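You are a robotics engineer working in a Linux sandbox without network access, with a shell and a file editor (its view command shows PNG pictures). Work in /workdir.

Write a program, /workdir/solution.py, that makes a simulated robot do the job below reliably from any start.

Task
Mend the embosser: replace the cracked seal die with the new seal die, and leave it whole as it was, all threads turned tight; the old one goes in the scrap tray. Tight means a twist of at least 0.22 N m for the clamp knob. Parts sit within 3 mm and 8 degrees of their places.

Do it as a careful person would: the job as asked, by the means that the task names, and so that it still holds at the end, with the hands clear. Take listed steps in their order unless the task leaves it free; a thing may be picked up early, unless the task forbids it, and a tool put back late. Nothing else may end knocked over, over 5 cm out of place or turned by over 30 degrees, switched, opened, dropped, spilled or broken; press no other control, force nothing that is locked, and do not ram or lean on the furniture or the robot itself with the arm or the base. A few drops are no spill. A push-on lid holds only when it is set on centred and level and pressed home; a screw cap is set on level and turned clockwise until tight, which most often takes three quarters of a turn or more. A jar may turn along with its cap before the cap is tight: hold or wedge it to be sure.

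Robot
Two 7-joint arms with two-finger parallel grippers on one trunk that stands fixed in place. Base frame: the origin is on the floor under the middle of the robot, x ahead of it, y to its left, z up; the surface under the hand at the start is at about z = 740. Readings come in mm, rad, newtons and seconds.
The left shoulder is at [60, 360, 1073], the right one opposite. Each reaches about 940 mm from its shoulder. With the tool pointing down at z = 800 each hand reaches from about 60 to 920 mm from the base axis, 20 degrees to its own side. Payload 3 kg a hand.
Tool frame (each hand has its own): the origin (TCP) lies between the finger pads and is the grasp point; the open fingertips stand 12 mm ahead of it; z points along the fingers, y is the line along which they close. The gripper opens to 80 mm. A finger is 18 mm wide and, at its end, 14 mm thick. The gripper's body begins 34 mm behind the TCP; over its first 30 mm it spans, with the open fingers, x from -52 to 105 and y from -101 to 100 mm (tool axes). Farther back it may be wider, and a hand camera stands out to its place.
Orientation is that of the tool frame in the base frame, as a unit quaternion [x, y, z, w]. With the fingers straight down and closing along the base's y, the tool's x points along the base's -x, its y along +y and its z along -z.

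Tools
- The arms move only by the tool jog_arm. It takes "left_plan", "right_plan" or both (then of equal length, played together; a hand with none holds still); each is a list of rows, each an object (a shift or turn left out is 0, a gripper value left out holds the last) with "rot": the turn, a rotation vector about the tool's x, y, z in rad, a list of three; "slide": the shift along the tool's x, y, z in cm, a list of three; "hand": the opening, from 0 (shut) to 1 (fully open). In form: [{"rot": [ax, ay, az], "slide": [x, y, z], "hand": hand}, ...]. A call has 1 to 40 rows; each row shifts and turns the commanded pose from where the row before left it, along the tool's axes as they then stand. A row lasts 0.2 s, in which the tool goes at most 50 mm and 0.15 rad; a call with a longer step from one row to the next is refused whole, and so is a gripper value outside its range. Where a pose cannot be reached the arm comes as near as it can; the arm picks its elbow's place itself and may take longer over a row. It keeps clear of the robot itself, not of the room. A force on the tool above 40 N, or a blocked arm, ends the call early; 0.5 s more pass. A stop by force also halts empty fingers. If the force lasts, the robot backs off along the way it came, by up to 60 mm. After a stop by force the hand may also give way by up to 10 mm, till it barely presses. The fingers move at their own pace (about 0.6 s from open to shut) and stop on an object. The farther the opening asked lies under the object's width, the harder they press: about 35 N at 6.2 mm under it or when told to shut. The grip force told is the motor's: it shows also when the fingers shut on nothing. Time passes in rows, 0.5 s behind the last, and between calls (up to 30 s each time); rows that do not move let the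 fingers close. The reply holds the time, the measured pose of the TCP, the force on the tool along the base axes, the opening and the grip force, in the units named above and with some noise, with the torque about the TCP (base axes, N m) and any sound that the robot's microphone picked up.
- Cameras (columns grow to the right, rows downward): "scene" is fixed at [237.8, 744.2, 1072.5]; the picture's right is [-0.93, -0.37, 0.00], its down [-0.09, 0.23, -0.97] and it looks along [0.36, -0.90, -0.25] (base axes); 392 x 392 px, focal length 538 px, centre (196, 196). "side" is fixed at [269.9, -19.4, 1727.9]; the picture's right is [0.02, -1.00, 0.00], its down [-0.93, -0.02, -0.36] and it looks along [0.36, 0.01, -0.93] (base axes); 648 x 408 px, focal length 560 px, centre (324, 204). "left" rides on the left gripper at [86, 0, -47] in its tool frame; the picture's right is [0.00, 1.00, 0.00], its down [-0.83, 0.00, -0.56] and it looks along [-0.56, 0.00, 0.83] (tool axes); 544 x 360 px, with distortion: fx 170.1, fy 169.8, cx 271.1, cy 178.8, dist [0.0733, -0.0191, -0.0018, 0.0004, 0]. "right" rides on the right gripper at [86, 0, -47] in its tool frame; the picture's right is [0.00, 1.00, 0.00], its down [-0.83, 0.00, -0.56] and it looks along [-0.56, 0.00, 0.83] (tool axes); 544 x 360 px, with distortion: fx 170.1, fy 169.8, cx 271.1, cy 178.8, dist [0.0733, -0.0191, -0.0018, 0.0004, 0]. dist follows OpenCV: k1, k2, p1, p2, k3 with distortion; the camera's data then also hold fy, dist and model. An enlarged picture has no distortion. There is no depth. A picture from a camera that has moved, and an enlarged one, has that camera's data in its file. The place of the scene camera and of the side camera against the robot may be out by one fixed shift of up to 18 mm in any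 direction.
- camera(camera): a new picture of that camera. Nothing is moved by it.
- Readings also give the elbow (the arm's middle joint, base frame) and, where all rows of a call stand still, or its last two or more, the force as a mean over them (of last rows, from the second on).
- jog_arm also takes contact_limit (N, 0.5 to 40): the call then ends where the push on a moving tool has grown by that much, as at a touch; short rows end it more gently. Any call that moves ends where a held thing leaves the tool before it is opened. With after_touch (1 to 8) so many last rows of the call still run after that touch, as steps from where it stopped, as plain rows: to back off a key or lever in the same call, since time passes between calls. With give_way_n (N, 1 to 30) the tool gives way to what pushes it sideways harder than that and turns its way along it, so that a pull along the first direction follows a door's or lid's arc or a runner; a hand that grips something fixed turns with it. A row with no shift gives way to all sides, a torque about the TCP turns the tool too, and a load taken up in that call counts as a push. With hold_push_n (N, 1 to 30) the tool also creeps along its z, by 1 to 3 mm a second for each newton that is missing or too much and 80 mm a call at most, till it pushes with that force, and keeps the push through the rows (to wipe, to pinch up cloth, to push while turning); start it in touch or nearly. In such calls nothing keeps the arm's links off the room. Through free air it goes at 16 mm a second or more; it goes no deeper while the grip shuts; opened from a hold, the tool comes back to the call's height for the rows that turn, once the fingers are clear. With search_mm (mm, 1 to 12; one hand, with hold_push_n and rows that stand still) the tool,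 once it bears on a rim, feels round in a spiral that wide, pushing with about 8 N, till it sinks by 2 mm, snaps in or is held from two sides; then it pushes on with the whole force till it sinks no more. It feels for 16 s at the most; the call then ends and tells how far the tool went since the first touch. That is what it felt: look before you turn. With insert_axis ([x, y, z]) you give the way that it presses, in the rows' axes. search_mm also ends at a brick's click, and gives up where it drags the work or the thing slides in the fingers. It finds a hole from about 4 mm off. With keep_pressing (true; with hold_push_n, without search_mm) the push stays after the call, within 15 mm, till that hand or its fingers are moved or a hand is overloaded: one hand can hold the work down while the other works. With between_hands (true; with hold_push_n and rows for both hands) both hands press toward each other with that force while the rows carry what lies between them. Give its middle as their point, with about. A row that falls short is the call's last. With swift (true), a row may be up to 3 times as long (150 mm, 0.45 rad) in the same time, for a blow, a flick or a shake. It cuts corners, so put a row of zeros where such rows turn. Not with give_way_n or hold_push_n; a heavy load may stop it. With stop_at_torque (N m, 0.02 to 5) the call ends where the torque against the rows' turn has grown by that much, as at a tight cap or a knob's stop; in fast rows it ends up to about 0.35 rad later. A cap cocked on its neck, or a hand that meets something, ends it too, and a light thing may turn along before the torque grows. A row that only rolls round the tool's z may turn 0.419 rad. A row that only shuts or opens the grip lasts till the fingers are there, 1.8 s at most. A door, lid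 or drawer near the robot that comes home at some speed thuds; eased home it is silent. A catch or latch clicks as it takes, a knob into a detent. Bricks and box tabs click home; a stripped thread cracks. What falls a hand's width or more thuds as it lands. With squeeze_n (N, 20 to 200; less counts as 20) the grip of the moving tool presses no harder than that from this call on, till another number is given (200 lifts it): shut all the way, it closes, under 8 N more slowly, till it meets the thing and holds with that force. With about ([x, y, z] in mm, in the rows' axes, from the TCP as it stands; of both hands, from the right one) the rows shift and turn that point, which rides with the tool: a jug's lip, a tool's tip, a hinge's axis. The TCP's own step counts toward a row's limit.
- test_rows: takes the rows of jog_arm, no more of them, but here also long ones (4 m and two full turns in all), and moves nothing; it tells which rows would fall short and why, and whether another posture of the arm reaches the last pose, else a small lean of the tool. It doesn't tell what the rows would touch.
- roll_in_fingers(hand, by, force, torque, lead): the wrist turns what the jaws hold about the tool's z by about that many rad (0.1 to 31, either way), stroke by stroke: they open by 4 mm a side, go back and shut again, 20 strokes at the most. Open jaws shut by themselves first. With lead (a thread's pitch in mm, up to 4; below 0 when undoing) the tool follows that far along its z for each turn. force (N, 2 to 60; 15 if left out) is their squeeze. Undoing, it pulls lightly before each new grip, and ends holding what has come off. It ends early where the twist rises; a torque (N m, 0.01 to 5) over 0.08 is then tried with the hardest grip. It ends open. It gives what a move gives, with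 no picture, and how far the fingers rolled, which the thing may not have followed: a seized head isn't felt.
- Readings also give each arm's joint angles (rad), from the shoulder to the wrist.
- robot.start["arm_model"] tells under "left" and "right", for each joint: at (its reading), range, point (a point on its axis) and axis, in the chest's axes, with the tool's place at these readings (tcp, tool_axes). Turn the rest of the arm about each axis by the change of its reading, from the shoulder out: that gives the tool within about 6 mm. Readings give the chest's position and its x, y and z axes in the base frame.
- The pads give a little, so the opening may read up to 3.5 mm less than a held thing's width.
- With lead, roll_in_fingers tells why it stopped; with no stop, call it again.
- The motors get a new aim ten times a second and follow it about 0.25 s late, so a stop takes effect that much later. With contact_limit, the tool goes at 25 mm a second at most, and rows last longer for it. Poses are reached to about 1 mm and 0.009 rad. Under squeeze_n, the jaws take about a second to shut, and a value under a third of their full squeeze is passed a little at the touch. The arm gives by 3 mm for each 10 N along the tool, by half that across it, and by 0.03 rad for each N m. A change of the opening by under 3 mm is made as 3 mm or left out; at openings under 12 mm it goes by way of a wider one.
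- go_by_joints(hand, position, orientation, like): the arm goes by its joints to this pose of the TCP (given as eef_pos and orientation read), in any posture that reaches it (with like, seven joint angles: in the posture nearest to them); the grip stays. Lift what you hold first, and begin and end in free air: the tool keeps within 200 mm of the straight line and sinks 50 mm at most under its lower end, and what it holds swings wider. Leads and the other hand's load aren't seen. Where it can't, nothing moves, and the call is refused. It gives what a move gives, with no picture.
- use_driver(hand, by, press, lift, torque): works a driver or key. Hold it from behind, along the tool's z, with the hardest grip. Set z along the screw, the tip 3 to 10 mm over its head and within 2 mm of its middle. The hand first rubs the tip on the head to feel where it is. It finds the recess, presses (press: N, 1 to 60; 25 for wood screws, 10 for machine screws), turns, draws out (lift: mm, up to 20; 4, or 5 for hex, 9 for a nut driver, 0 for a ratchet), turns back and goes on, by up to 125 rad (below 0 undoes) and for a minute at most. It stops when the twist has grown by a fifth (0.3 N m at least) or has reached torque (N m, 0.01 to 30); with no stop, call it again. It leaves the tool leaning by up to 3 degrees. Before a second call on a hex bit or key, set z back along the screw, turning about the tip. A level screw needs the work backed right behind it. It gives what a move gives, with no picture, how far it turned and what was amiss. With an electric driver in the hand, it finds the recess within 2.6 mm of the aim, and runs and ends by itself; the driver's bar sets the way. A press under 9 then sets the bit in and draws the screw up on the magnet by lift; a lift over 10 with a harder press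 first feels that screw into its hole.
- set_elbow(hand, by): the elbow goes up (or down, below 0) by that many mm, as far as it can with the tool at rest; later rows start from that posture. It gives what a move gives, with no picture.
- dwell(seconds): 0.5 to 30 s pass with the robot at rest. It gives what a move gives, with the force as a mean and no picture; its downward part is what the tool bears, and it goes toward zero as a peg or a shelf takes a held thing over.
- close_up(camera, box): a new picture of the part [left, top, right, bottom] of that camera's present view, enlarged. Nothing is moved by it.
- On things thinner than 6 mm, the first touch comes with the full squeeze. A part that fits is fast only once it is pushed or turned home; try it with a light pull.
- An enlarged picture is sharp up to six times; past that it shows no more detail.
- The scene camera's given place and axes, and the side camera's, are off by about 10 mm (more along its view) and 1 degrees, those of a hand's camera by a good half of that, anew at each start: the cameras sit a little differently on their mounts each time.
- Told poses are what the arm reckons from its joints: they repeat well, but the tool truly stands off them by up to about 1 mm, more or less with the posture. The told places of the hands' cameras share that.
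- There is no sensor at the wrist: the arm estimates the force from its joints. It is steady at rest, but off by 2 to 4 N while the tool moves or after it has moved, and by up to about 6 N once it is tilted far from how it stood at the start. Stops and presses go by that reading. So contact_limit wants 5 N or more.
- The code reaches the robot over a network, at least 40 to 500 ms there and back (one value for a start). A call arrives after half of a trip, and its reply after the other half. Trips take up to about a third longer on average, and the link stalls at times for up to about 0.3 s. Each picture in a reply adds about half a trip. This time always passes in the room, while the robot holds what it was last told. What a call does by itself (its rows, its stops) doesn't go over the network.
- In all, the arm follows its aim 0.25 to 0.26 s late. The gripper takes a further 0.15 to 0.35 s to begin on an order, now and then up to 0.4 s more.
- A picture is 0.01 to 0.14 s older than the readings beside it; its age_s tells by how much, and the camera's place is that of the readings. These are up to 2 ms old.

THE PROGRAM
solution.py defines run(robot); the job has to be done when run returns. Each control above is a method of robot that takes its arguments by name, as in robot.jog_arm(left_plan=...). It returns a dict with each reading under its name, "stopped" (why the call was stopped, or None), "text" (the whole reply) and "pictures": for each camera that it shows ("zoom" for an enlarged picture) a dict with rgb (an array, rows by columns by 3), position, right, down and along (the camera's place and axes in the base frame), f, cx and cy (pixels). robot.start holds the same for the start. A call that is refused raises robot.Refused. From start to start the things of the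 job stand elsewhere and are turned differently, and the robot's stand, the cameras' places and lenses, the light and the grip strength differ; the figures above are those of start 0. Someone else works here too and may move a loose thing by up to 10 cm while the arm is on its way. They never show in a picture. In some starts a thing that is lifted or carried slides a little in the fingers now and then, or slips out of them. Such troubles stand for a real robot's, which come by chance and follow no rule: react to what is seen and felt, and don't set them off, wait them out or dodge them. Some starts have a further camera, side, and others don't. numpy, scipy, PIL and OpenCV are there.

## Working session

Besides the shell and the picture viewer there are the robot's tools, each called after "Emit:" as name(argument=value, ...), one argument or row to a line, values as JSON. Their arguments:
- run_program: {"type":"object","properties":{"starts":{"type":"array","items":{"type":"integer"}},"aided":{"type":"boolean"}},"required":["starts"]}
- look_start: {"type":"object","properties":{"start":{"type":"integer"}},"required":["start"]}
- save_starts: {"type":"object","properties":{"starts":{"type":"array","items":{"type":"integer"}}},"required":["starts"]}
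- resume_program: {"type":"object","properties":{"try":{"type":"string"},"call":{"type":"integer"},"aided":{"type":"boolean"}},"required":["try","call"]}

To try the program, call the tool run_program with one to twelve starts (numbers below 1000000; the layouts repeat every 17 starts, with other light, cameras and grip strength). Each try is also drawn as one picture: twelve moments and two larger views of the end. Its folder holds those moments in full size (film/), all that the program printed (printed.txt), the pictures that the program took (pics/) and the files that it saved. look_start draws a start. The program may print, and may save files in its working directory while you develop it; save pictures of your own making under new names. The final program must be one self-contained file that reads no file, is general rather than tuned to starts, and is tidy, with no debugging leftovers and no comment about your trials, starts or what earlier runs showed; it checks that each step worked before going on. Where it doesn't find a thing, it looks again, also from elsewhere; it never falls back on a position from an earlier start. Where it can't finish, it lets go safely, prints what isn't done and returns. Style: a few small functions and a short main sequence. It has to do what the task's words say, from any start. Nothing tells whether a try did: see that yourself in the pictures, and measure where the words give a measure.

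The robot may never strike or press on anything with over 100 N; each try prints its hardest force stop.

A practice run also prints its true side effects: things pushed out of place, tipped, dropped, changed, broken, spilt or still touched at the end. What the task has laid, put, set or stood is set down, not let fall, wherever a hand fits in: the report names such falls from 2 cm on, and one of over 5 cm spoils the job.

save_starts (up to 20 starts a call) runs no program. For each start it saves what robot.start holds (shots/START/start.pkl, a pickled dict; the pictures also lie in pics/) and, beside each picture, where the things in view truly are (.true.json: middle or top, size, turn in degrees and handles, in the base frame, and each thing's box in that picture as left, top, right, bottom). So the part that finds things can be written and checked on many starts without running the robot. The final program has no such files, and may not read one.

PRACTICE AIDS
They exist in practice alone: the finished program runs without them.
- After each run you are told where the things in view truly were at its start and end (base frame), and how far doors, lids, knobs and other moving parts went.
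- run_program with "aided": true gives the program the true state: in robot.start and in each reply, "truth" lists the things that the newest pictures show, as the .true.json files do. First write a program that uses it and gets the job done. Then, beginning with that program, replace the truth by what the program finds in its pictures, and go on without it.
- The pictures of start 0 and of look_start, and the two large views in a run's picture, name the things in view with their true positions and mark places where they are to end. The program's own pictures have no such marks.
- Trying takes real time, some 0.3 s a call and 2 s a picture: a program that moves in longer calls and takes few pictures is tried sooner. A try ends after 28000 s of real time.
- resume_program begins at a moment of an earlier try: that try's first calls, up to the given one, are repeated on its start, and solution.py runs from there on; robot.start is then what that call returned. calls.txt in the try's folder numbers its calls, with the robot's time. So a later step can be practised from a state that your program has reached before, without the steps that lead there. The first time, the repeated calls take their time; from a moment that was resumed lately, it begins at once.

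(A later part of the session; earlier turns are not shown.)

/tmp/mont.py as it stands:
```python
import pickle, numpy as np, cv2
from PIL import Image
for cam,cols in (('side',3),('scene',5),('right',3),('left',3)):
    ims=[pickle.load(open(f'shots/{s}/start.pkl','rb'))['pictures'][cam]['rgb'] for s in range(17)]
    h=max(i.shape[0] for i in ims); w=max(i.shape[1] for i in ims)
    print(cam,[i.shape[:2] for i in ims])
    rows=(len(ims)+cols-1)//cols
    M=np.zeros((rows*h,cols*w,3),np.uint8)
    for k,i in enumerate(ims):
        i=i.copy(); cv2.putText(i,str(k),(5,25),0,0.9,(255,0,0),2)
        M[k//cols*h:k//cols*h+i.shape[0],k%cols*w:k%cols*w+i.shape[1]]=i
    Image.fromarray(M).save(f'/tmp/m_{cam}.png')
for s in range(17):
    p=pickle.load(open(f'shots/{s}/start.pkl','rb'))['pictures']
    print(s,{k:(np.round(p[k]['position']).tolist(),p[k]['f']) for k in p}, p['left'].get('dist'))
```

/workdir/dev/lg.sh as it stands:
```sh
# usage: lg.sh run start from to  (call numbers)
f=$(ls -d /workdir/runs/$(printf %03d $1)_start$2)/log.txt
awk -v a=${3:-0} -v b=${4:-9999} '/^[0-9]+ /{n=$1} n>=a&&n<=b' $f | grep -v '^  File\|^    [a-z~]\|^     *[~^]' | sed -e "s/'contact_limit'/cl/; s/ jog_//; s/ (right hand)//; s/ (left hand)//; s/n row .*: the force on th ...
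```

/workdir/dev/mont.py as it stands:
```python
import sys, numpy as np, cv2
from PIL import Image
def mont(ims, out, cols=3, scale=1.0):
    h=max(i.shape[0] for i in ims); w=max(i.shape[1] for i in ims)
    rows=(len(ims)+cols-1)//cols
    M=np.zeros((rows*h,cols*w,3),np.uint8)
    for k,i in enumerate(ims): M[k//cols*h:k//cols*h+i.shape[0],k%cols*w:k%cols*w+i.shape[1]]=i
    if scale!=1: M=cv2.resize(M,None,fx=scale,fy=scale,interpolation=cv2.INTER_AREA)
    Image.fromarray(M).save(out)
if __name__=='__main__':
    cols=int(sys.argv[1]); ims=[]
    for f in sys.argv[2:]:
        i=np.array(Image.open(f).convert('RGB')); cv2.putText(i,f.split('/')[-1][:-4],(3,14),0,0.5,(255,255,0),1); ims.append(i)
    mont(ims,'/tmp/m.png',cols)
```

Emit:
run_program(
  starts=[28,15],
  aided=true,
)

```text
start 28: the program ran to its end; ended at 595 s after 151 calls; force stops 0; side effects: none; picture: runs/023_start28/film.png
truly, at the start (base frame, mm): seal die middle [751.0, 44.0, 748.0], turned -135.0 degrees; embosser head middle [730.0, -100.0, 806.0], turned -90.0 degrees; clamp knob middle [770.0, -100.0, 842.0], turned -90.0 degrees; cracked seal die middle [692.0, -100.0, 768.0], turned -90.0 degrees; scrap tray top [725.0, 180.0, 744.0], turned -90.0 degrees; scrap tray middle [725.0, 180.0, 754.0], turned -90.0 degrees; embosser plunger middle [690.0, -100.0, 815.0], slid to -0.0 (shut 0.0, open 4.0)
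truly, at the end (base frame, mm): seal die middle [692.0, -101.0, 768.0], turned -89.0 degrees; embosser head middle [730.0, -101.0, 806.0], turned -90.0 degrees; clamp knob middle [770.0, -100.0, 842.0], turned 57.0 degrees; cracked seal die middle [723.0, 178.0, 752.0], turned 121.0 degrees; scrap tray top [725.0, 180.0, 744.0], turned -90.0 degrees; scrap tray middle [725.0, 180.0, 754.0], turned -90.0 degrees
truly, parts that move: embosser plunger slides from 0 (shut) to 4 (open) mm: -0 at the start, -0 to -0 on the way, -0 at the end
The embosser is mended.

start 15: the program ran to its end; ended at 639 s after 148 calls; force stops 0; side effects: none; picture: runs/023_start15/film.png
truly, at the start (base frame, mm): seal die middle [729.0, -302.0, 748.0], turned -66.0 degrees; embosser head middle [630.0, -50.0, 806.0], turned -90.0 degrees; clamp knob middle [670.0, -50.0, 842.0], turned -90.0 degrees; cracked seal die middle [592.0, -50.0, 768.0], turned -90.0 degrees; scrap tray top [625.0, 230.0, 744.0], turned -90.0 degrees; scrap tray middle [625.0, 230.0, 754.0], turned -90.0 degrees; embosser plunger middle [590.0, -50.0, 815.0], slid to -0.0 (shut 0.0, open 4.0)
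truly, at the end (base frame, mm): seal die middle [592.0, -51.0, 768.0], turned -91.0 degrees; embosser head middle [630.0, -50.0, 806.0], turned -90.0 degrees; clamp knob middle [670.0, -50.0, 842.0], turned -34.0 degrees; cracked seal die middle [628.0, 228.0, 752.0], turned -120.0 degrees; scrap tray top [625.0, 230.0, 744.0], turned -90.0 degrees; scrap tray middle [625.0, 230.0, 754.0], turned -90.0 degrees
truly, parts that move: embosser plunger slides from 0 (shut) to 4 (open) mm: -0 at the start, -0 to -0 on the way, -0 at the end
The embosser is mended.
```

```bash
cd /workdir; bash dev/lg.sh 23 28 0 999 200
```

```text
1 camera left < survey run
 spot base 22 [0.87] base at [731.9 -70.4 740. ] ypr [0. 0. 0.] ERR [ 1.9 29.6 0. ] 0.0 0.5s
 spot tray 24 [0.89] tray at [722.1 195.7 740. ] ypr [0. 0. 0.] ERR [-2.9 15.7 0. ] 0.0 0.2s
 spot new die 12 [0.93] new die at [751.2 69.6 740. ] ypr [-30. 0. 0.] ERR [ 2. 23.8 0. ] 15.0 0.1s
2 camera right < survey run
 route knob table -> table right grip w35 grasp yaw -0 lean 0 goal [560. -70. 740.] yaw -0 lean 0 0.2s
3 t3 l 6 [559.6 500.6 980.5] yaw 0 F [0.3 -1.6 1.5] Mz 0.16 op 79.9 0.0 q -0.1 0.0 -0.1 -0.3 
4 t6 r 9 [762.9 -117.3 900.0] yaw -57 F [0.6 -1.8 0.2] Mz -0.01 op 79.9 0.0 q 0.3 0.8 0.0 1.3 
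5 camera right < calibrate g
 spot base 19 [0.91] base at [ 726.5 -102.6 740. ] ypr [0. 0. 0.] ERR [-3.5 -2.6 0. ] 0.0 0.8s
6 close_up right < calibrate g
7 t10 r 8 [721.9 -102.3 899.5] yaw 0 F [-0.2 -1.3 -1.4] Mz 0.13 op 79.9 0.2 q 0.2 0.7 0.2 0.4 
8 close_up right < calibrate g
9 t13 r 10 [730.8 -77.7 899.2] yaw 80 F [-0.7 -2.6 -0.4] Mz 0.23 op 79.9 0.1 q 0.1 0.8 0.4 -0.8 
10 close_up right < calibrate g
11 t16 r 11 [759.7 -110.6 901.1] yaw 166 F [-0.8 -1.6 -1.4] Mz 0.25 op 79.9 0.0 q -0.1 0.9 0.6 -2.3 
12 close_up right < calibrate g
 spot new die 0 [0.11 0.11 0.1 0.77 0] 0.0s
 spot tray 0 [0] 0.0s
 calibrate right [] base at [ 730. -100.3 740. ] ypr [-0.1 -0. -0. ] ERR [ 0. -0.3 -0. ] -0.1 [ 3.3 1.1 -4.1] [-0.04 0.55 -0.01] 1.9s
 route knob table -> table right grip w35 grasp yaw -0 lean 0 goal [620. 50. 740.] yaw -0 lean 0 0.1s
13 t19 r 1 [759.7 -110.4 901.1] yaw 166 F [-1.4 -2.2 1.1] Mz 0.2 op 46.1 0.1 q -0.1 0.9 0.6 -2.3 
14 t23 r 18 [769.6 -100.3 882.6] yaw 22 F [-0.5 -0.9 -0.1] Mz 0.27 op 46.1 0.0 q 0.2 0.9 0.2 0.1 
15 t24 r 1 [770.5 -99.9 871.9] yaw 22 F [-1.9 -3.3 0.2] Mz 0.18 op 46.1 0.0 q 0.2 0.9 0.2 0.1 
16 t26 r 8 {cl: 7} [769.0 -100.5 847.8] yaw 22 F [0.0 -1.5 1.4] Mz 0.31 op 46.1 0.0 q 0.2 0.9 0.2 0.1 
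17 roll t95 r {'by': -31 'lead': -1.25 'force': 30} [770.1 -99.9 851.4] yaw -126 F [-1.1 -1.9 0.7] Mz 0.05 op 54.2 0.2 q -0.1 1.0 0.6 -3.5 ['fingers rolled: -16.232' 'strokes: 6']
18 roll t158 r {'by': -31 'lead': -1.25 'force': 30} [769.9 -100.5 853.6] yaw -135 F [0.2 -1.4 -0.2] Mz 0.2 op 54.2 0.1 q -0.0 1.0 0.6 -3.3 ['fingers rolled: -12.392' 'strokes: 5']
19 roll t203 r {'by': -31 'lead': -1.25 'force': 30} [769.7 -101.0 860.4] yaw -135 F [-0.5 -1.2 -1.3] Mz -0.04 op 35.1 32.1 q -0.0 1.0 0.6 -3.3 it has come off its thread and is still held ['fingers r
20 t204 r 1 [769.7 -101.0 860.3] yaw -135 F [-0.5 -1.3 -1.3] Mz -0.04 op 35.1 31.9 q -0.0 1.0 0.6 -3.3 
21 t206 r 4 [770.2 -100.9 880.2] yaw -135 F [0.5 -1.2 -0.3] Mz 0.04 op 35.1 32.0 q -0.0 1.0 0.6 -3.3 
 route knob table -> table right grip w35 grasp yaw -0 lean 0 goal [620. 50. 740.] yaw -0 lean 0 0.1s
22 t212 r 29 [619.0 50.2 880.7] yaw 0 F [-0.3 -3.6 -0.2] Mz 0.08 op 35.1 31.9 q 0.6 0.7 0.0 0.6 
23 t214 r 5 [619.5 50.5 778.9] yaw -0 F [0.3 -2.1 1.1] Mz 0.13 op 35.1 31.8 q 0.6 0.8 0.0 0.6 
24 close_up right < inspect_load inspect_load
 load [0.82 0.82 0.82] EXPECT knob at [619.5 50.5 760. ] ypr [-0.2 0. 0. ] ERR [ 0.5 0.5 -0. ] 0.3 
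 FIT knob at [619.1 49.9 760.1] ypr [-0.4 0.1 -0.1] ERR [ 0.1 -0.1 0.1] 0.1
25 t215 r 2 [620.0 49.8 764.0] yaw -0 F [-0.7 -1.2 -0.2] Mz 0.26 op 35.1 31.9 q 0.6 0.9 0.0 0.6 
26 t216 r 2 {cl: 6} [621.3 50.8 758.7] yaw -0 F [0.2 -1.3 0.9] Mz 0.17 op 35.1 31.6 q 0.6 0.9 0.0 0.6 
27 t218 r 1 [621.2 50.9 758.4] yaw -0 F [0.2 -1.5 1.0] Mz 0.2 op 46.1 0.0 q 0.6 0.9 0.0 0.6 
28 t220 r 5 [620.5 50.6 818.7] yaw -0 F [0.4 -1.7 -0.6] Mz 0.06 op 46.1 0.0 q 0.6 0.8 0.0 0.6 
29 close_up right < measure g
 measure True [1.0] knob at [621.2 51. 740. ] ypr [-0.3 -0. -0. ] ERR [0.2 0. 0. ] 0.2 0.1s
 route head table -> table right grip w28 grasp yaw 180 lean 0 goal [ 531. -190. 740.] yaw -0 lean 0 0.1s
 route head table -> table right grip w28 grasp yaw 180 lean 0 goal [ 531. -190. 740.] yaw -0 lean 0 0.1s
30 t221 r 1 [620.5 50.6 818.6] yaw -0 F [0.4 -1.8 -0.8] Mz 0.06 op 39.1 0.1 q 0.6 0.8 0.0 0.6 
31 t222 r 2 [620.1 51.0 890.1] yaw -0 F [-0.2 -1.1 -1.0] Mz 0.19 op 39.1 0.0 q 0.6 0.6 0.0 0.6 
32 t228 r 23 [737.5 -99.8 890.3] yaw -180 F [-0.6 -2.0 -0.3] Mz 0.05 op 39.1 0.1 q -0.0 0.8 0.5 -2.5 
33 t228 r 1 [735.9 -100.1 882.1] yaw 180 F [0.1 -0.6 -0.5] Mz 0.22 op 39.1 0.0 q -0.0 0.8 0.5 -2.5 
34 t230 r 3 [736.0 -99.9 844.3] yaw 180 F [0.0 0.3 0.1] Mz 0.11 op 39.1 0.0 q -0.0 0.9 0.5 -2.5 
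35 t232 r 8 {cl: 7} [735.2 -101.0 820.8] yaw 179 F [0.1 -1.8 1.5] Mz 0.23 op 39.1 0.1 q 0.0 0.9 0.5 -2.5 
36 t233 r 1 [735.3 -100.5 821.1] yaw 180 F [0.0 0.9 0.3] Mz 0.29 op 28.1 32.1 q 0.0 0.9 0.5 -2.5 
37 t237 r 13 [735.8 -100.6 896.8] yaw 179 F [0.9 -1.7 -5.0] Mz -0.09 op 28.1 31.7 q -0.0 0.8 0.5 -2.5 
 route head table -> table right grip w28 grasp yaw 180 lean 0 goal [ 531. -190. 740.] yaw -0 lean 0 0.1s
38 t238 r 1 [736.0 -100.7 900.1] yaw 179 F [1.3 -1.5 -5.6] Mz -0.02 op 28.1 32.0 q -0.0 0.8 0.5 -2.5 
39 t240 r 9 [536.8 -191.0 901.0] yaw 180 F [0.4 -0.7 -5.1] Mz 0.09 op 28.1 32.1 q -0.4 0.2 0.7 -2.6 
40 t242 r 4 [536.2 -190.0 800.2] yaw 180 F [-0.5 -1.3 -5.0] Mz 0.06 op 28.1 31.8 q -0.2 0.5 0.5 -2.4 
41 close_up right < inspect_load inspect_load
 load [0.59 0.66 0.65] EXPECT head at [ 530.9 -189.9 759.1] ypr [ 0.1 -0. -0.1] ERR [-0.1 0.1 0.1] 0.1 
 FIT head at [ 530.3 -190.5 759.4] ypr [-0.6 -0.2 -0.4] ERR [-0.7 -0.5 0.4] -0.6
42 t243 r 2 [536.8 -191.0 787.1] yaw 180 F [-0.1 -0.1 -4.7] Mz 0.16 op 28.1 32.0 q -0.2 0.5 0.5 -2.4 
43 t245 r 3 {cl: 6} [537.1 -189.7 782.4] yaw -180 F [1.3 -1.4 -3.0] Mz 0.19 op 28.1 31.9 q -0.2 0.5 0.5 -2.4 TOUCH 
44 t246 r 1 [537.2 -189.7 782.4] yaw -180 F [1.2 -0.3 1.8] Mz 0.13 op 39.1 0.0 q -0.2 0.5 0.5 -2.4 
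45 t248 r 5 [537.0 -190.1 842.4] yaw -180 F [0.8 -1.3 -0.8] Mz -0.01 op 39.1 0.1 q -0.3 0.4 0.6 -2.5 
46 close_up right < measure g
 measure True [0.86] head at [ 532.3 -189.4 740. ] ypr [ 0.2 -0. 0. ] ERR [ 0.3 -0.4 0. ] 0.2 0.1s
 route old die tray -> tray left grip w41 grasp yaw -0 lean 0 goal [722. 196. 744.] yaw -30 lean 0 0.3s
47 t250 r 7 [537.0 -190.3 970.1] yaw -180 F [0.1 -0.4 -1.3] Mz 0.16 op 39.1 0.0 q -0.4 0.0 0.8 -2.8 
48 t256 r 23 [559.5 -499.7 979.3] yaw -0 F [-0.5 -1.9 0.9] Mz 0.24 op 39.1 0.1 q -0.7 0.0 0.4 -0.3 
49 t262 l 27 [683.1 -69.3 899.2] yaw 147 F [-1.0 1.1 0.7] Mz 0.05 op 79.9 0.0 q 0.3 0.9 0.5 -2.9 
50 camera left < calibrate g
51 close_up left < calibrate g
52 t268 l 27 [684.6 -72.9 899.8] yaw 0 F [-0.6 0.4 -0.5] Mz 0.22 op 79.9 0.1 q 0.7 0.9 -0.1 0.6 
53 close_up left < calibrate g
54 t272 l 11 [687.8 -68.0 899.5] yaw -81 F [-1.8 -0.8 0.5] Mz 0.07 op 79.9 0.1 q 0.5 0.9 0.1 -0.8 
55 close_up left < calibrate g
56 t274 l 4 [698.0 -38.8 900.1] yaw -106 F [-1.3 -1.9 0.1] Mz 0.04 op 79.9 0.0 q 0.4 0.8 0.2 -1.2 
57 close_up left < calibrate g
 spot new die 12 [0.11 0.11 0.1 0.88 0.92] new die at [751.1 46.7 740. ] ypr [-30. 0. 0.] ERR [1.9 0.9 0. ] 15.0 0.1s
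 spot tray 24 [0.92] tray at [725.9 182.2 740. ] ypr [0. 0. 0.] ERR [0.9 2.2 0. ] 0.0 0.2s
 calibrate left [] base at [729.7 -99.7 740. ] ypr [-0.1 -0. -0. ] ERR [-0.3 0.3 -0. ] -0.1 [ -8.8 0.2 -14. ] [ 0.04 -0.71 0.33] 1.2s
58 t276 l 5 [717.7 157.2 866.1] yaw -106 F [-0.5 -2.3 2.2] Mz 0.18 op 79.9 0.0 q 0.2 0.7 0.1 -1.5 
59 camera left < locate pick
 spot tray 24 [0.94] tray at [724.4 180.9 740. ] ypr [0. 0. 0.] ERR [-0.6 0.9 0. ] 0.0 0.3s
60 close_up left < measure g
 measure True [0.98 0.98 0.98] tray at [724.9 180.4 740. ] ypr [-0.1 0. -0. ] ERR [-0.1 0.4 0. ] -0.1 0.1s
 route old die tray -> tray left grip w41 grasp yaw -0 lean 0 goal [725. 180. 744.] yaw -30 lean 0 0.1s
61 t278 l 1 [718.3 156.9 866.6] yaw -106 F [-0.6 -1.4 1.9] Mz 0.11 op 52.0 0.1 q 0.2 0.7 0.1 -1.5 
62 t282 l 14 [689.8 -99.6 814.1] yaw 0 F [-1.9 0.4 0.1] Mz 0.06 op 52.0 0.1 q 0.7 1.1 -0.1 0.6 
63 t283 l 1 [690.6 -100.5 801.9] yaw -0 F [0.0 -1.6 0.9] Mz 0.07 op 52.0 0.0 q 0.7 1.1 -0.1 0.6 
64 t285 l 8 {cl: 7} [689.4 -99.1 777.7] yaw -0 F [-0.9 0.0 1.1] Mz 0.18 op 52.0 0.1 q 0.7 1.2 -0.1 0.6 
65 t287 l 1 [689.4 -99.1 777.6] yaw -0 F [-0.4 -0.1 0.8] Mz 0.16 op 41.2 31.9 q 0.7 1.2 -0.1 0.6 
66 t288 l 4 [689.1 -98.7 798.0] yaw -0 F [0.6 -1.1 -2.1] Mz 0.25 op 41.2 32.2 q 0.7 1.1 -0.1 0.6 
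 route old die tray -> tray left grip w41 grasp yaw -0 lean 0 goal [725. 180. 744.] yaw -150 lean 0 0.0s
67 t289 l 1 [689.2 -98.6 810.4] yaw -0 F [-0.6 -0.2 -1.8] Mz 0.19 op 41.2 32.4 q 0.7 1.1 -0.1 0.6 
68 t294 l 19 [726.1 180.2 809.9] yaw -150 F [-1.7 -2.0 -1.6] Mz 0.02 op 41.2 31.7 q 0.0 0.8 0.3 -2.2 
69 t295 l 1 [725.5 179.8 805.2] yaw -150 F [-0.4 -1.4 -0.1] Mz -0.03 op 41.2 31.9 q 0.0 0.8 0.3 -2.2 
70 close_up left < measure g
 measure True [0.94] tray at [724.3 180.5 740. ] ypr [-0.1 -0. -0. ] ERR [-0.7 0.5 0. ] -0.1 0.1s
71 close_up left < inspect_load inspect_load
 load [0.97 0.95 0.96 0.95 0.95 0.96 0.96 0.95 0.96] EXPECT old die at [724.9 180.2 787.6] ypr [-1.504e+02 -1.000e-01 -4.000e-01] ERR [-0.3 0.9 -0.4] -0.4 
 FIT old die at [725.3 179.9 787.5] ypr [-150.7 -0. -0.3] ERR [ 0.2 0.7 -0.5] -0.7
72 t296 l 2 [725.0 180.1 791.4] yaw -150 F [-1.1 -0.7 -0.8] Mz 0.17 op 41.2 31.5 q 0.0 0.8 0.3 -2.2 
73 t299 l 11 {cl: 6} [725.2 180.4 762.1] yaw -150 F [-1.2 -0.3 -0.5] Mz 0.04 op 41.2 31.6 q 0.0 0.9 0.3 -2.2 
74 t301 l 1 [725.3 180.3 762.3] yaw -150 F [-1.0 -1.0 1.4] Mz 0.06 op 52.2 0.1 q 0.0 0.9 0.3 -2.2 
75 t302 l 5 [724.8 180.1 822.0] yaw -150 F [0.0 -2.0 0.7] Mz 0.06 op 52.2 0.1 q 0.0 0.8 0.3 -2.2 
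76 close_up left < measure g
 measure True [0.88] old die at [724.7 180.2 744. ] ypr [-149.4 -0. -0. ] ERR [-0.5 0.9 0. ] -0.4 0.1s
77 close_up left < measure g
 measure True [0.95] tray at [723.9 180.3 740. ] ypr [-0.1 -0. -0. ] ERR [-1.1 0.3 0. ] -0.1 0.1s
 in_tray True
 route new die embosser -> embosser left grip w41 grasp yaw -15 lean 0 goal [ 690. -100. 760.] yaw -0 lean 0 0.2s
78 t305 l 4 [728.7 34.2 855.6] yaw -150 F [-0.4 -0.7 1.3] Mz 0.0 op 52.2 0.0 q 0.2 0.9 0.3 -2.0 
79 camera left < locate pick
 spot new die 12 [0.91] new die at [750.3 46.1 740. ] ypr [-30. 0. 0.] ERR [1.1 0.3 0. ] 15.0 0.1s
80 close_up left < measure g
 measure True [0.97 0.81 0.7 0.7 0.61 0.66 0.65 0.98] new die at [749.7 46.5 740. ] ypr [-46.1 0. -0. ] ERR [ 0.4 0.8 -0. ] -1.1 0.2s
 route new die embosser -> embosser left grip w41 grasp yaw -0 lean 0 goal [ 690. -100. 760.] yaw -0 lean 0 0.0s
81 t306 l 1 [728.4 33.8 855.6] yaw -150 F [-0.3 0.7 1.3] Mz -0.09 op 52.2 0.0 q 0.2 0.9 0.3 -2.0 
82 t310 l 13 [750.0 47.1 811.0] yaw -46 F [-0.4 -1.8 1.2] Mz 0.07 op 52.2 0.1 q 0.4 1.0 -0.0 -0.4 
83 t311 l 1 [750.0 46.7 794.1] yaw -46 F [0.9 -2.1 0.9] Mz 0.11 op 52.2 0.1 q 0.4 1.0 -0.0 -0.4 
84 close_up left < measure g
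 measure True [0.98] new die at [749.1 46.5 740. ] ypr [-45.9 -0. -0. ] ERR [-0.1 0.7 0. ] -0.9 0.1s
85 t312 l 1 [748.9 46.3 780.2] yaw -46 F [-0.1 -0.1 1.6] Mz 0.04 op 52.2 0.0 q 0.4 1.0 -0.0 -0.4 
86 t314 l 8 {cl: 7} [748.5 46.3 758.4] yaw -46 F [-0.3 -0.6 2.2] Mz -0.14 op 52.2 0.0 q 0.4 1.1 -0.0 -0.4 
87 t316 l 1 [748.5 46.4 758.5] yaw -46 F [-1.0 -1.5 2.4] Mz -0.08 op 41.2 31.8 q 0.4 1.1 -0.0 -0.4 
88 t318 l 4 [748.9 46.2 778.9] yaw -46 F [-0.9 -0.7 -0.6] Mz 0.08 op 41.2 32.3 q 0.4 1.1 -0.0 -0.4 
 route new die embosser -> embosser left grip w41 grasp yaw -0 lean 0 goal [ 690. -100. 760.] yaw -0 lean 0 0.0s
89 t319 l 2 [748.8 46.4 809.3] yaw -46 F [-0.6 -2.0 -0.7] Mz 0.24 op 41.2 32.4 q 0.4 1.0 -0.0 -0.4 
90 t321 l 7 [689.2 -100.1 809.9] yaw -1 F [-1.1 -1.2 0.1] Mz 0.2 op 41.2 32.3 q 0.7 1.1 -0.1 0.6 
91 t322 l 1 [689.5 -100.4 805.5] yaw -0 F [-0.4 -0.3 0.4] Mz 0.25 op 41.2 31.9 q 0.7 1.1 -0.1 0.6 
92 close_up left < inspect_load inspect_load
 load [0.98 0.98 0.98 0.98 0.99 0.98 0.99 0.98 0.98] EXPECT new die at [689.9 -99.8 787. ] ypr [ 0.2 -0.2 0.2] ERR [-0.6 1.2 0. ] -0.8 
 FIT new die at [ 688.8 -100.2 787.9] ypr [ 0.1 -0.4 0.2] ERR [-1.7 0.8 0.9] -0.9
93 t324 l 3 [690.8 -99.3 789.5] yaw -0 F [1.0 -1.3 -0.4] Mz 0.1 op 41.2 31.9 q 0.7 1.2 -0.1 0.6 
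94 t325 l 5 {cl: 5} [690.2 -99.9 783.3] yaw -0 F [-2.6 -0.4 0.3] Mz 0.08 op 41.2 32.4 q 0.7 1.2 -0.1 0.6 iTOUCH 
95 t336 l 5 {'hold_push_n': 8 'search_mm': 3} [688.7 -100.4 778.1] yaw 3 F [-0.4 0.2 1.3] Mz -0.07 op 41.0 31.7 q 0.7 1.2 -0.1 0.6 ed in row 5: it sank and bears again or is held from two sides ['the 
96 t338 l 2 {cl: 5} [688.7 -100.4 778.1] yaw 3 F [-0.3 -0.6 0.7] Mz -0.09 op 41.0 32.0 q 0.7 1.2 -0.1 0.6 iTOUCH 
97 t339 l 1 [688.7 -100.4 778.1] yaw 3 F [-0.5 -0.8 0.6] Mz -0.08 op 52.0 0.1 q 0.7 1.2 -0.1 0.6 
98 t341 l 5 [688.4 -100.4 837.3] yaw 3 F [-0.6 -1.7 -0.4] Mz 0.09 op 52.0 0.2 q 0.7 1.1 -0.1 0.6 
99 close_up left < seated g
 seated True [0.72 0.71] new die at [ 690.1 -100.5 760.5] ypr [ 1.2 -0.9 0. ] ERR [0.6 0.6 0.5] 0.2 off [1.07 0.03]
 route head embosser -> embosser right grip w28 grasp yaw 180 lean 0 goal [ 730. -100. 780.] yaw -0 lean 0 0.0s
100 t343 l 7 [689.5 -100.2 970.4] yaw 3 F [-1.5 -2.0 0.4] Mz -0.01 op 52.0 0.0 q 0.7 0.9 -0.1 0.6 
101 t347 l 16 [559.8 499.5 980.0] yaw -0 F [-0.4 -1.2 0.0] Mz 0.17 op 52.0 0.0 q 0.2 0.0 -0.4 -0.3 
102 t349 r 8 [556.8 -188.8 921.2] yaw -0 F [-1.3 -2.4 -1.2] Mz 0.15 op 39.1 0.0 q -0.3 0.2 0.6 0.5 
103 camera right < locate pick
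 spot head 11 [0.81] head at [ 532. -189.8 740. ] ypr [0. 0. 0.] ERR [ 0. -0.8 0. ] 0.0 0.3s
104 close_up right < measure g
 measure True [0.96 0.96 0.96] head at [ 531.7 -189.2 740. ] ypr [ 0.4 0. -0. ] ERR [-0.3 -0.2 -0. ] 0.4 0.1s
 route head embosser -> embosser right grip w28 grasp yaw 180 lean 0 goal [ 730. -100. 780.] yaw -0 lean 0 0.0s
105 t351 r 1 [556.4 -189.1 921.2] yaw -0 F [-1.1 -0.9 -0.2] Mz 0.14 op 39.1 0.1 q -0.3 0.2 0.6 0.5 
106 t357 r 23 [537.5 -189.8 843.2] yaw -180 F [-0.1 -2.6 -0.2] Mz 0.11 op 39.1 0.1 q -0.7 0.6 1.0 -2.2 
107 close_up right < measure g
 measure True [0.86] head at [ 532.2 -189.5 740. ] ypr [ 0.2 -0. -0. ] ERR [ 0.2 -0.5 -0. ] 0.2 0.1s
108 t358 r 3 [537.8 -189.0 803.6] yaw -180 F [1.3 -2.6 -0.6] Mz 0.08 op 39.1 0.0 q -0.6 0.6 0.9 -2.2 
109 t360 r 8 {cl: 7} [539.4 -190.3 782.0] yaw -180 F [-0.4 -1.6 0.2] Mz 0.24 op 39.1 0.0 q -0.6 0.7 0.8 -2.1 
110 t362 r 1 [539.4 -190.2 782.1] yaw 180 F [-1.1 -1.7 0.5] Mz 0.33 op 28.1 32.2 q -0.6 0.7 0.8 -2.1 
111 t363 r 4 [539.0 -191.1 802.1] yaw 180 F [0.5 -2.9 -5.9] Mz -0.08 op 28.1 32.1 q -0.6 0.6 0.9 -2.2 
 route head embosser -> embosser right grip w28 grasp yaw 180 lean 0 goal [ 730. -100. 780.] yaw -0 lean 0 0.0s
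112 t364 r 2 [539.1 -190.5 849.6] yaw 180 F [0.3 0.1 -6.7] Mz 0.17 op 28.1 32.3 q -0.7 0.5 1.0 -2.3 
113 t367 r 9 [736.9 -99.2 906.0] yaw 180 F [-0.5 -1.2 -5.3] Mz 0.03 op 28.1 31.6 q -0.2 0.9 0.9 -2.4 
114 close_up right < inspect_load inspect_load
 load [0.7 0.67 0.65] EXPECT head at [729.7 -98.6 863.9] ypr [ 0.2 0.1 -0.1] ERR [ 0.7 0.4 -0.1] 0.2 
 FIT head at [728.5 -98.8 863.5] ypr [-0.9 0.2 -0.1] ERR [-0.5 0.2 -0.5] -0.9
115 t368 r 2 [738.7 -101.2 891.9] yaw -180 F [-0.1 -2.4 -5.2] Mz 0.09 op 28.1 32.2 q -0.2 1.0 0.8 -2.4 
116 t371 r 25 {cl: 5} [738.6 -100.5 868.4] yaw -180 F [-0.1 -1.7 -5.7] Mz 0.15 op 28.1 32.2 q -0.2 1.0 0.8 -2.4 row 10: the force on the tool changed by as much as was asked 
117 t380 r 5 {'hold_push_n': 2 'search_mm': 3} [737.9 -100.6 822.3] yaw -180 F [-0.1 1.2 -3.7] Mz 0.15 op 28.1 32.2 q -0.2 1.1 0.8 -2.4 ['the right tool went since the first touch: [-0.5 -0.1 -45.8]']
118 t382 r 1 {cl: 5} [737.9 -100.6 822.4] yaw -180 F [-0.4 0.9 -3.7] Mz 0.12 op 28.1 32.5 q -0.2 1.1 0.8 -2.4 TOUCH 
119 t383 r 1 [737.6 -100.6 822.5] yaw -180 F [-0.3 -2.0 0.4] Mz 0.21 op 39.1 0.2 q -0.2 1.1 0.8 -2.4 
120 t385 r 5 [737.4 -100.2 882.3] yaw -180 F [-0.1 -1.1 -0.7] Mz 0.04 op 39.1 0.1 q -0.2 1.0 0.8 -2.4 
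121 close_up right < seated g
 seated True [0.83 0.78] head at [ 729.4 -100.4 778.9] ypr [-0.2 -0.9 0.4] ERR [-0.6 -0.4 -1.1] -0.2 off [1.32 0.02]
 route knob embosser -> embosser right grip w35 grasp yaw -0 lean 0 goal [ 770. -100. 837.] yaw -0 lean 0 0.1s
122 t386 r 1 [737.6 -100.1 890.3] yaw -180 F [-1.0 -0.8 -0.9] Mz -0.03 op 39.1 0.1 q -0.2 1.0 0.8 -2.4 
123 t388 r 6 [594.7 50.9 890.6] yaw -180 F [-0.7 -1.3 -1.0] Mz 0.04 op 39.1 0.0 q -0.1 0.8 0.9 -2.1 
124 t389 r 1 [596.0 50.8 863.3] yaw -180 F [-0.2 -2.9 1.3] Mz 0.13 op 39.1 0.1 q -0.1 0.9 0.9 -2.1 
125 camera right < locate pick
 spot knob 5 [0.86] knob at [639.5 45.4 740. ] ypr [72. 0. 0.] ERR [18.5 -5.6 0. ] -17.5 0.1s
126 close_up right < measure g
 measure False [0.09 0.16 0.14] knob at [639.5 45.4 740. ] ypr [72. 0. 0.] ERR [18.5 -5.6 0. ] -17.5 0.1s
127 t391 r 1 [612.9 45.8 863.2] yaw -180 F [-0.5 -1.4 0.3] Mz 0.06 op 39.1 0.1 q -0.1 0.9 0.9 -2.1 
128 camera right < locate pick
 spot knob 5 [0.73] knob at [624.1 50.4 740. ] ypr [72. 0. 0.] ERR [ 3.1 -0.6 0. ] -17.5 0.1s
129 close_up right < measure g
 measure True [0.98 0.98 0.98] knob at [621.4 51. 740. ] ypr [44.6 -0. 0. ] ERR [ 0.4 -0. 0. ] 0.1 0.1s
 route knob embosser -> embosser right grip w35 grasp yaw -0 lean 0 goal [ 770. -100. 837.] yaw -0 lean 0 0.1s
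130 t393 r 1 [613.3 44.5 863.5] yaw -180 F [0.8 -1.7 0.4] Mz 0.0 op 46.1 0.0 q -0.1 0.9 0.9 -2.1 
131 t397 r 17 [622.0 51.9 810.7] yaw 44 F [-0.7 -0.7 0.1] Mz 0.15 op 46.1 0.1 q 0.3 0.9 0.5 0.1 
132 t398 r 1 [621.1 50.8 793.5] yaw 45 F [-0.2 -2.7 0.5] Mz 0.2 op 46.1 0.0 q 0.3 0.9 0.4 0.1 
133 close_up right < measure g
 measure True [0.93] knob at [621.3 51. 740. ] ypr [44.7 -0. -0. ] ERR [ 0.3 -0. 0. ] 0.2 0.1s
134 t399 r 1 [621.2 50.7 781.7] yaw 45 F [-0.4 -3.0 0.9] Mz 0.05 op 46.1 0.0 q 0.3 0.9 0.4 0.1 
135 t401 r 8 {cl: 7} [621.1 51.5 759.2] yaw 45 F [-0.1 -1.6 0.5] Mz 0.3 op 46.1 0.0 q 0.3 1.0 0.4 0.1 
136 t403 r 1 [621.1 51.4 759.3] yaw 45 F [-0.1 -1.5 0.4] Mz 0.3 op 34.7 31.9 q 0.3 1.0 0.4 0.1 
137 t404 r 4 [620.9 50.5 778.6] yaw 45 F [-0.6 -1.1 -0.7] Mz -0.06 op 34.7 32.4 q 0.3 0.9 0.4 0.1 
 route knob embosser -> embosser right grip w35 grasp yaw -0 lean 0 goal [ 770. -100. 837.] yaw 45 lean 0 0.0s
138 t406 r 2 [621.2 50.6 819.6] yaw 45 F [0.3 -0.6 0.0] Mz 0.02 op 34.7 32.1 q 0.3 0.8 0.4 0.1 
139 t408 r 9 [769.2 -99.6 884.6] yaw 45 F [-0.9 -0.9 -1.3] Mz 0.02 op 34.7 31.9 q 0.1 0.9 0.4 -0.3 
140 close_up right < inspect_load inspect_load
 load [1.0 1.0 1.0] EXPECT knob at [ 769.5 -100. 865.3] ypr [44.8 -0.3 -0.1] ERR [0.5 0. 0.3] 0.3 
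 FIT knob at [769.2 -99.9 865.1] ypr [44.6 -0.3 -0.2] ERR [0.2 0.1 0.1] 0.1
141 t410 r 2 [770.1 -99.9 869.4] yaw 45 F [-0.5 -0.7 0.1] Mz 0.18 op 34.7 31.9 q 0.1 0.9 0.4 -0.3 
142 t412 r 6 {cl: 5} [770.0 -100.3 856.9] yaw 45 F [0.1 -2.2 0.5] Mz 0.17 op 34.7 32.1 q 0.1 1.0 0.4 -0.3 TOUCH 
143 t413 r 1 [770.0 -100.3 856.9] yaw 45 F [0.3 -1.9 0.3] Mz 0.16 op 45.7 0.0 q 0.1 1.0 0.4 -0.3 
144 t414 r 1 [770.0 -100.3 856.9] yaw 45 F [-0.3 -1.2 -0.2] Mz 0.06 op 45.7 0.0 q 0.1 1.0 0.4 -0.3 
145 roll t480 r {'by': 31 'lead': 1.25 'force': 15 'torque': 0.35} [769.9 -100.4 853.5] yaw -86 F [-0.4 -0.4 0.1] Mz 0.09 op 53.8 0.0 q 0.5 0.9 -0.2 1.8 ['fingers rolled: 17.977' 'strokes: 7']
146 roll t544 r {'by': 31 'lead': 1.25 'force': 15 'torque': 0.35} [769.8 -99.8 852.2] yaw -86 F [0.4 -1.3 -0.6] Mz 0.13 op 53.8 0.0 q 0.5 0.9 -0.2 1.8 ['fingers rolled: 15.708' 'strokes: 6']
147 roll t588 r {'by': 31 'lead': 1.25 'force': 15 'torque': 0.35} [770.1 -101.1 851.6] yaw 123 F [0.4 -0.4 -0.8] Mz 0.0 op 54.0 0.1 q 0.1 1.0 0.4 -1.6 the twist at the wrist rose to the torque asked 
148 t590 r 5 [770.2 -101.3 911.4] yaw 123 F [0.3 -1.7 -0.7] Mz 0.04 op 54.0 0.0 q 0.1 0.9 0.4 -1.6 
149 close_up right < seated g
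 seated True [0.72 0.72 0.74 0.72 0.72 0.72] knob at [ 770. -100.6 830.7] ypr [34.3 0. 0.1] ERR [ 0. -0.6 0.7] -0.2 off [0.71 0.21]
>>> The embosser is mended.
150 t592 r 3 [770.5 -101.6 970.4] yaw 123 F [0.3 -1.6 0.2] Mz 0.05 op 54.0 0.1 q 0.1 0.8 0.4 -1.7 
151 t595 r 16 [560.6 -500.4 979.2] yaw -0 F [-0.8 -1.7 1.1] Mz 0.12 op 54.0 0.0 q -0.3 0.0 0.0 -0.3 
```

View /workdir/runs/023_start28/film.png

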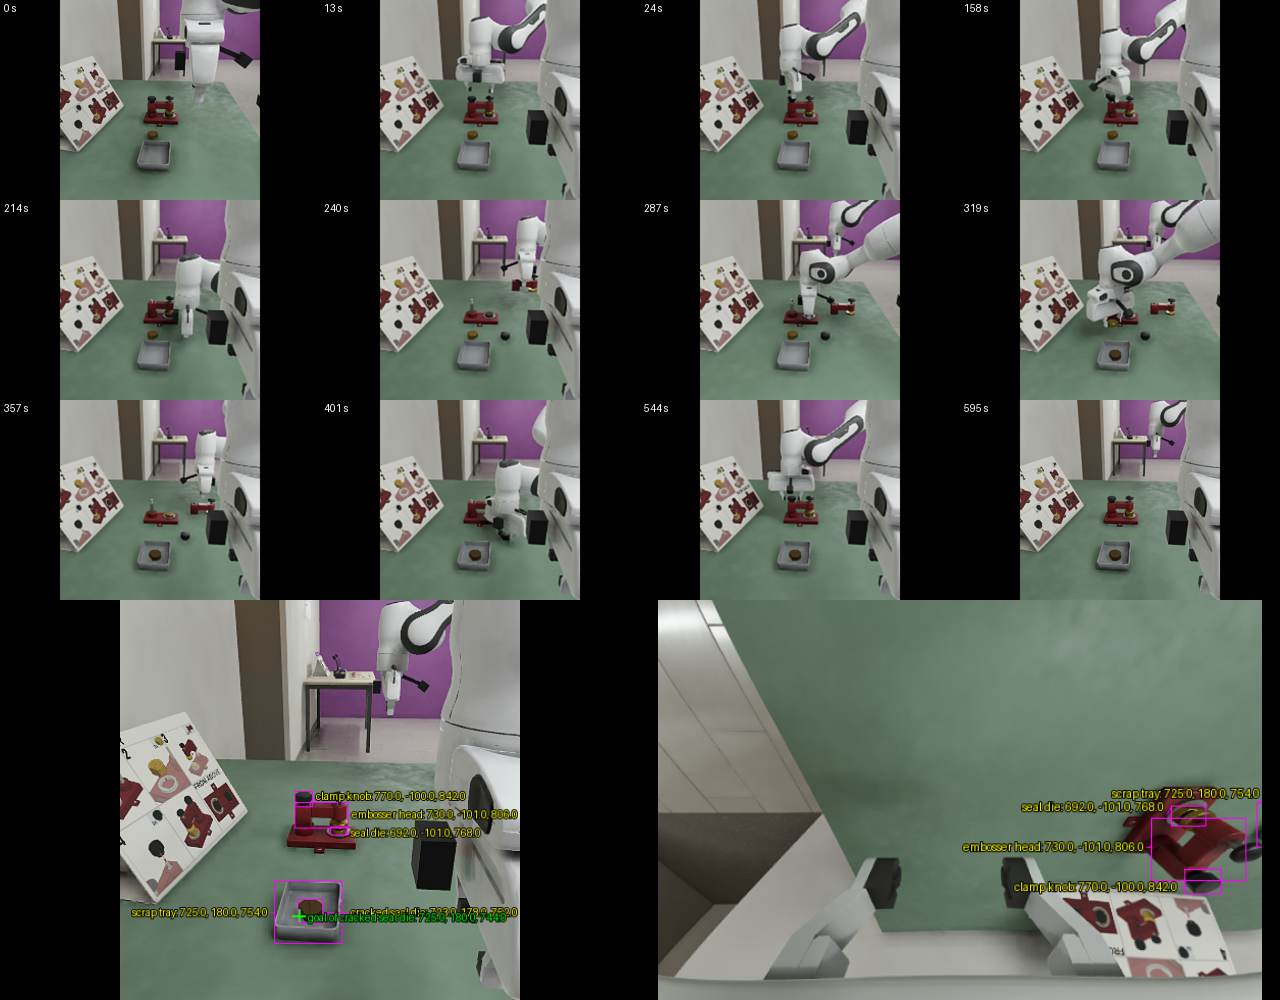

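```bash
cd /workdir; python3 dev/ld.py 23_28 125 126 128; bash dev/lg.sh 23 15 0 999 200 | grep -v "^[0-9]* t\|^[0-9]* c" 
```

```text
 spot base 23 [0.91] base at [632.8 -48.9 740. ] ypr [0. 0. 0.] ERR [2.8 1.1 0. ] 0.0 1.2s
 spot tray 24 [0.97] tray at [626.2 233.3 740. ] ypr [0. 0. 0.] ERR [1.2 3.3 0. ] 0.0 0.2s
 spot new die 12 [0.94] new die at [ 732.3 -301.3 740. ] ypr [30. 0. 0.] ERR [5.5 1.7 0. ] 6.0 0.1s
 route knob table -> table right grip w35 grasp yaw -0 lean 0 goal [500. 80. 740.] yaw -0 lean 0 0.2s
 spot base 22 [0.82] base at [625.9 -49.4 740. ] ypr [0. 0. 0.] ERR [-4.1 0.6 0. ] 0.0 0.8s
 spot new die 12 [0.14 0.14 0.15 0.85 0.88] new die at [ 726.4 -302. 740. ] ypr [30. 0. 0.] ERR [-0.3 1.1 0. ] 6.0 0.1s
 spot tray 0 [0] 0.1s
 route knob table -> table right grip w35 grasp yaw -0 lean 0 goal [500. 80. 740.] yaw 0 lean 0 0.1s
17 roll t103 r {'by': -31 'lead': -1.25 'force': 30} [669.5 -49.6 853.3] yaw -118 F [-0.7 -0.3 -0.3] Mz -0.03 op 53.8 0.0 q -0.2 0.9 0.8 -3.4 ['fingers rolled: -16.406' 'strokes: 6']
18 roll t168 r {'by': -31 'lead': -1.25 'force': 30} [669.7 -49.7 855.1] yaw -117 F [-1.7 -0.4 0.1] Mz 0.09 op 53.8 0.0 q -0.2 0.9 0.8 -3.4 ['fingers rolled: -12.566' 'strokes: 5']
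19 roll t214 r {'by': -31 'lead': -1.25 'force': 30} [669.6 -49.7 861.7] yaw -117 F [-0.6 0.7 -0.9] Mz 0.13 op 34.6 30.4 q -0.1 0.8 0.8 -3.4 it has come off its thread and is still held ['fingers roll
 route knob table -> table right grip w35 grasp yaw -0 lean 0 goal [500. 80. 740.] yaw 0 lean 0 0.1s
 load [1.0 1.0 1.0] EXPECT knob at [500.4 80.6 759.7] ypr [-0.2 -0.3 0.2] ERR [-1.6 0.6 3.7] 0.3 
 FIT knob at [500.7 80.6 756.7] ypr [-0.1 -0.1 0.2] ERR [-1.3 0.6 0.7] 0.4
 measure True [0.97] knob at [499.7 79.6 740. ] ypr [-0.3 -0. -0. ] ERR [-0.3 0.6 0. ] -0.8 0.1s
 route head table -> table right grip w28 grasp yaw 180 lean 0 goal [ 531. -220. 740.] yaw 0 lean 0 0.1s
 route head table -> table right grip w28 grasp yaw 180 lean 0 goal [ 531. -220. 740.] yaw 0 lean 0 0.1s
 route head table -> table right grip w28 grasp yaw 180 lean 0 goal [ 531. -220. 740.] yaw 0 lean 0 0.1s
 load [0.85 0.85 0.85] EXPECT head at [ 531.4 -219. 760.5] ypr [ 0.3 -0. -0.1] ERR [0.4 1. 0.5] 0.3 
 FIT head at [ 531.9 -219.6 759.7] ypr [-0.3 -1. -0.1] ERR [ 0.9 0.4 -0.3] -0.3
 measure True [0.94] head at [ 531.7 -219.2 740. ] ypr [ 0.1 -0. 0. ] ERR [ 0.7 -0.2 -0. ] 0.1 0.1s
 route old die tray -> tray left grip w41 grasp yaw -0 lean 0 goal [626. 233. 744.] yaw -30 lean 0 0.3s
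 spot new die 0 [0.18 0.17 0.18 0.88 0] 0.0s
 spot tray 0 [0] 0.0s
 spot tray 24 [0.88] tray at [626.6 229.6 740. ] ypr [0. 0. 0.] ERR [ 1.6 -0.4 0. ] 0.0 0.3s
 measure True [0.97 0.97 0.97] tray at [625.2 230.2 740. ] ypr [ 0. -0. -0.] ERR [0.2 0.2 0. ] 0.0 0.1s
 route old die tray -> tray left grip w41 grasp yaw -0 lean 0 goal [625. 230. 744.] yaw -30 lean 0 0.1s
 route old die tray -> tray left grip w41 grasp yaw -0 lean 0 goal [625. 230. 744.] yaw -30 lean 0 0.1s
 measure True [0.91] tray at [625.7 230.2 740. ] ypr [-0. -0. -0.] ERR [0.7 0.2 0. ] -0.0 0.1s
 load [1.0 1.0 1.0 1.0 1.0 1.0 1.0 1.0 1.0] EXPECT old die at [625.8 230. 788.8] ypr [-30.1 -0.4 -0.1] ERR [ 1. -0.2 0.8] -0.1 
 FIT old die at [625.2 230.4 788.9] ypr [-30.3 -0.3 -0. ] ERR [0.3 0.1 0.9] -0.3
 measure True [0.94] old die at [626. 229.5 744. ] ypr [-29.7 -0. -0. ] ERR [0.1 0.3 0. ] 0.3 0.1s
 measure True [0.96] tray at [625.6 230.1 740. ] ypr [ 0. 0. -0.] ERR [0.6 0.1 0. ] 0.0 0.1s
 in_tray True
 route new die embosser -> embosser right grip w41 grasp yaw -0 lean 0 goal [590. -50. 760.] yaw 0 lean 0 0.1s
 spot new die 12 [0.98] new die at [ 726.9 -302.3 740. ] ypr [30. 0. 0.] ERR [0.2 0.7 0. ] 6.0 0.1s
 measure True [0.99 0.87 0.38 0.46 0.43 0.4 0.45 0.98] new die at [ 726.3 -302.2 740. ] ypr [24.4 0. -0. ] ERR [-0.4 0.9 0. ] 0.4 0.2s
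 route new die embosser -> embosser right grip w41 grasp yaw -0 lean 0 goal [590. -50. 760.] yaw 0 lean 0 0.1s
 measure True [0.99] new die at [ 726.1 -302.3 740. ] ypr [24.3 -0. -0. ] ERR [-0.6 0.8 0. ] 0.3 0.1s
 route new die embosser -> embosser right grip w41 grasp yaw -0 lean 0 goal [590. -50. 760.] yaw 0 lean 0 0.0s
 load [1.0 1.0 1.0 1.0 1.0 1.0 1.0 1.0 1.0] EXPECT new die at [589.6 -49.2 786.5] ypr [ 0.2 -0.2 0.2] ERR [0.1 0.8 0.5] 0.2 
 FIT new die at [588.8 -49.6 787. ] ypr [-0.2 -0.4 0.1] ERR [-0.7 0.4 1. ] -0.2
 seated True [0.78 0.78] new die at [588.9 -50.3 761. ] ypr [-1.3 -0.3 0. ] ERR [-0.6 0.6 1. ] -0.3 off [1.42 0.03]
 route head embosser -> embosser right grip w28 grasp yaw 180 lean 0 goal [630. -50. 780.] yaw 0 lean 0 0.0s
 spot head 11 [0.83] head at [ 531.9 -219.6 740. ] ypr [0. 0. 0.] ERR [ 0.9 -0.6 0. ] 0.0 0.4s
 measure True [0.96 0.96 0.96] head at [ 531.4 -219.1 740. ] ypr [ 0.3 0. -0. ] ERR [ 0.4 -0.1 -0. ] 0.3 0.1s
 route head embosser -> embosser right grip w28 grasp yaw 180 lean 0 goal [630. -50. 780.] yaw 0 lean 0 0.0s
 measure True [0.9] head at [ 531.7 -219.1 740. ] ypr [ 0.1 -0. 0. ] ERR [ 0.7 -0.1 -0. ] 0.1 0.1s
 route head embosser -> embosser right grip w28 grasp yaw -180 lean 0 goal [630. -50. 780.] yaw 0 lean 0 0.0s
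 load [0.69 0.69 0.69] EXPECT head at [630.8 -49.9 862.9] ypr [-0.1 -0. -0.1] ERR [ 0.8 1.1 -0.1] -0.1 
 FIT head at [629.7 -50. 863.6] ypr [-0. 0.1 -0. ] ERR [-0.3 1. 0.6] -0.0
 seated True [0.9 0.9] head at [629.8 -49.8 778.9] ypr [ 0.1 -0.8 0. ] ERR [-0.2 0.2 -1.1] 0.1 off [1.08 0.01]
 route knob embosser -> embosser right grip w35 grasp yaw -0 lean 0 goal [670. -49. 837.] yaw 0 lean 0 0.2s
 spot knob 5 [0.85] knob at [504.1 78.6 740. ] ypr [-72. 0. 0.] ERR [ 4.1 -0.4 0. ] 17.5 0.1s
 measure True [0.89 0.89 0.89] knob at [500.4 79.8 740. ] ypr [-89.9 -0. 0. ] ERR [0.4 0.8 0. ] -0.4 0.1s
 route knob embosser -> embosser right grip w35 grasp yaw 135 lean 0 goal [670. -49. 837.] yaw 0 lean 0 0.1s
 measure True [1.0] knob at [499.8 79.6 740. ] ypr [-89.9 0. 0. ] ERR [-0.2 0.6 0. ] -0.4 0.1s
 route knob embosser -> embosser right grip w35 grasp yaw 135 lean 0 goal [670. -49. 837.] yaw -180 lean 0 0.0s
 load [0.95 0.96 0.94] EXPECT knob at [670.1 -49.5 864. ] ypr [ 1.8e+02 2.0e-01 -1.0e-01] ERR [0.1 0.5 0. ] 0.5 
 FIT knob at [669.7 -50.2 863.5] ypr [1.799e+02 2.000e-01 1.000e-01] ERR [-0.3 -0.2 -0.5] 0.4
142 roll t521 r {'by': 31 'lead': 1.25 'force': 15 'torque': 0.35} [669.5 -50.2 853.6] yaw -95 F [0.0 1.0 0.9] Mz -0.05 op 53.8 0.1 q 0.7 0.7 -0.2 2.0 ['fingers rolled: 16.581' 'strokes: 6']
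143 roll t586 r {'by': 31 'lead': 1.25 'force': 15 'torque': 0.35} [669.7 -48.9 851.0] yaw -96 F [-0.8 -1.1 0.9] Mz 0.09 op 53.8 0.1 q 0.7 0.7 -0.3 2.0 ['fingers rolled: 15.708' 'strokes: 6']
144 roll t630 r {'by': 31 'lead': 1.25 'force': 15 'torque': 0.35} [669.4 -49.9 850.7] yaw 34 F [-0.6 -1.3 2.0] Mz 0.21 op 53.8 0.1 q 0.3 0.7 0.2 -0.0 the twist at the wrist rose to the torque asked f
 seated True [0.87 0.87 0.89 0.88 0.79 0.89] knob at [668.9 -50.2 831.1] ypr [34.3 0.1 -0.1] ERR [-1.1 -0.2 1.1] 0.8 off [1.55 0.2 ]
>>> The embosser is mended.
```

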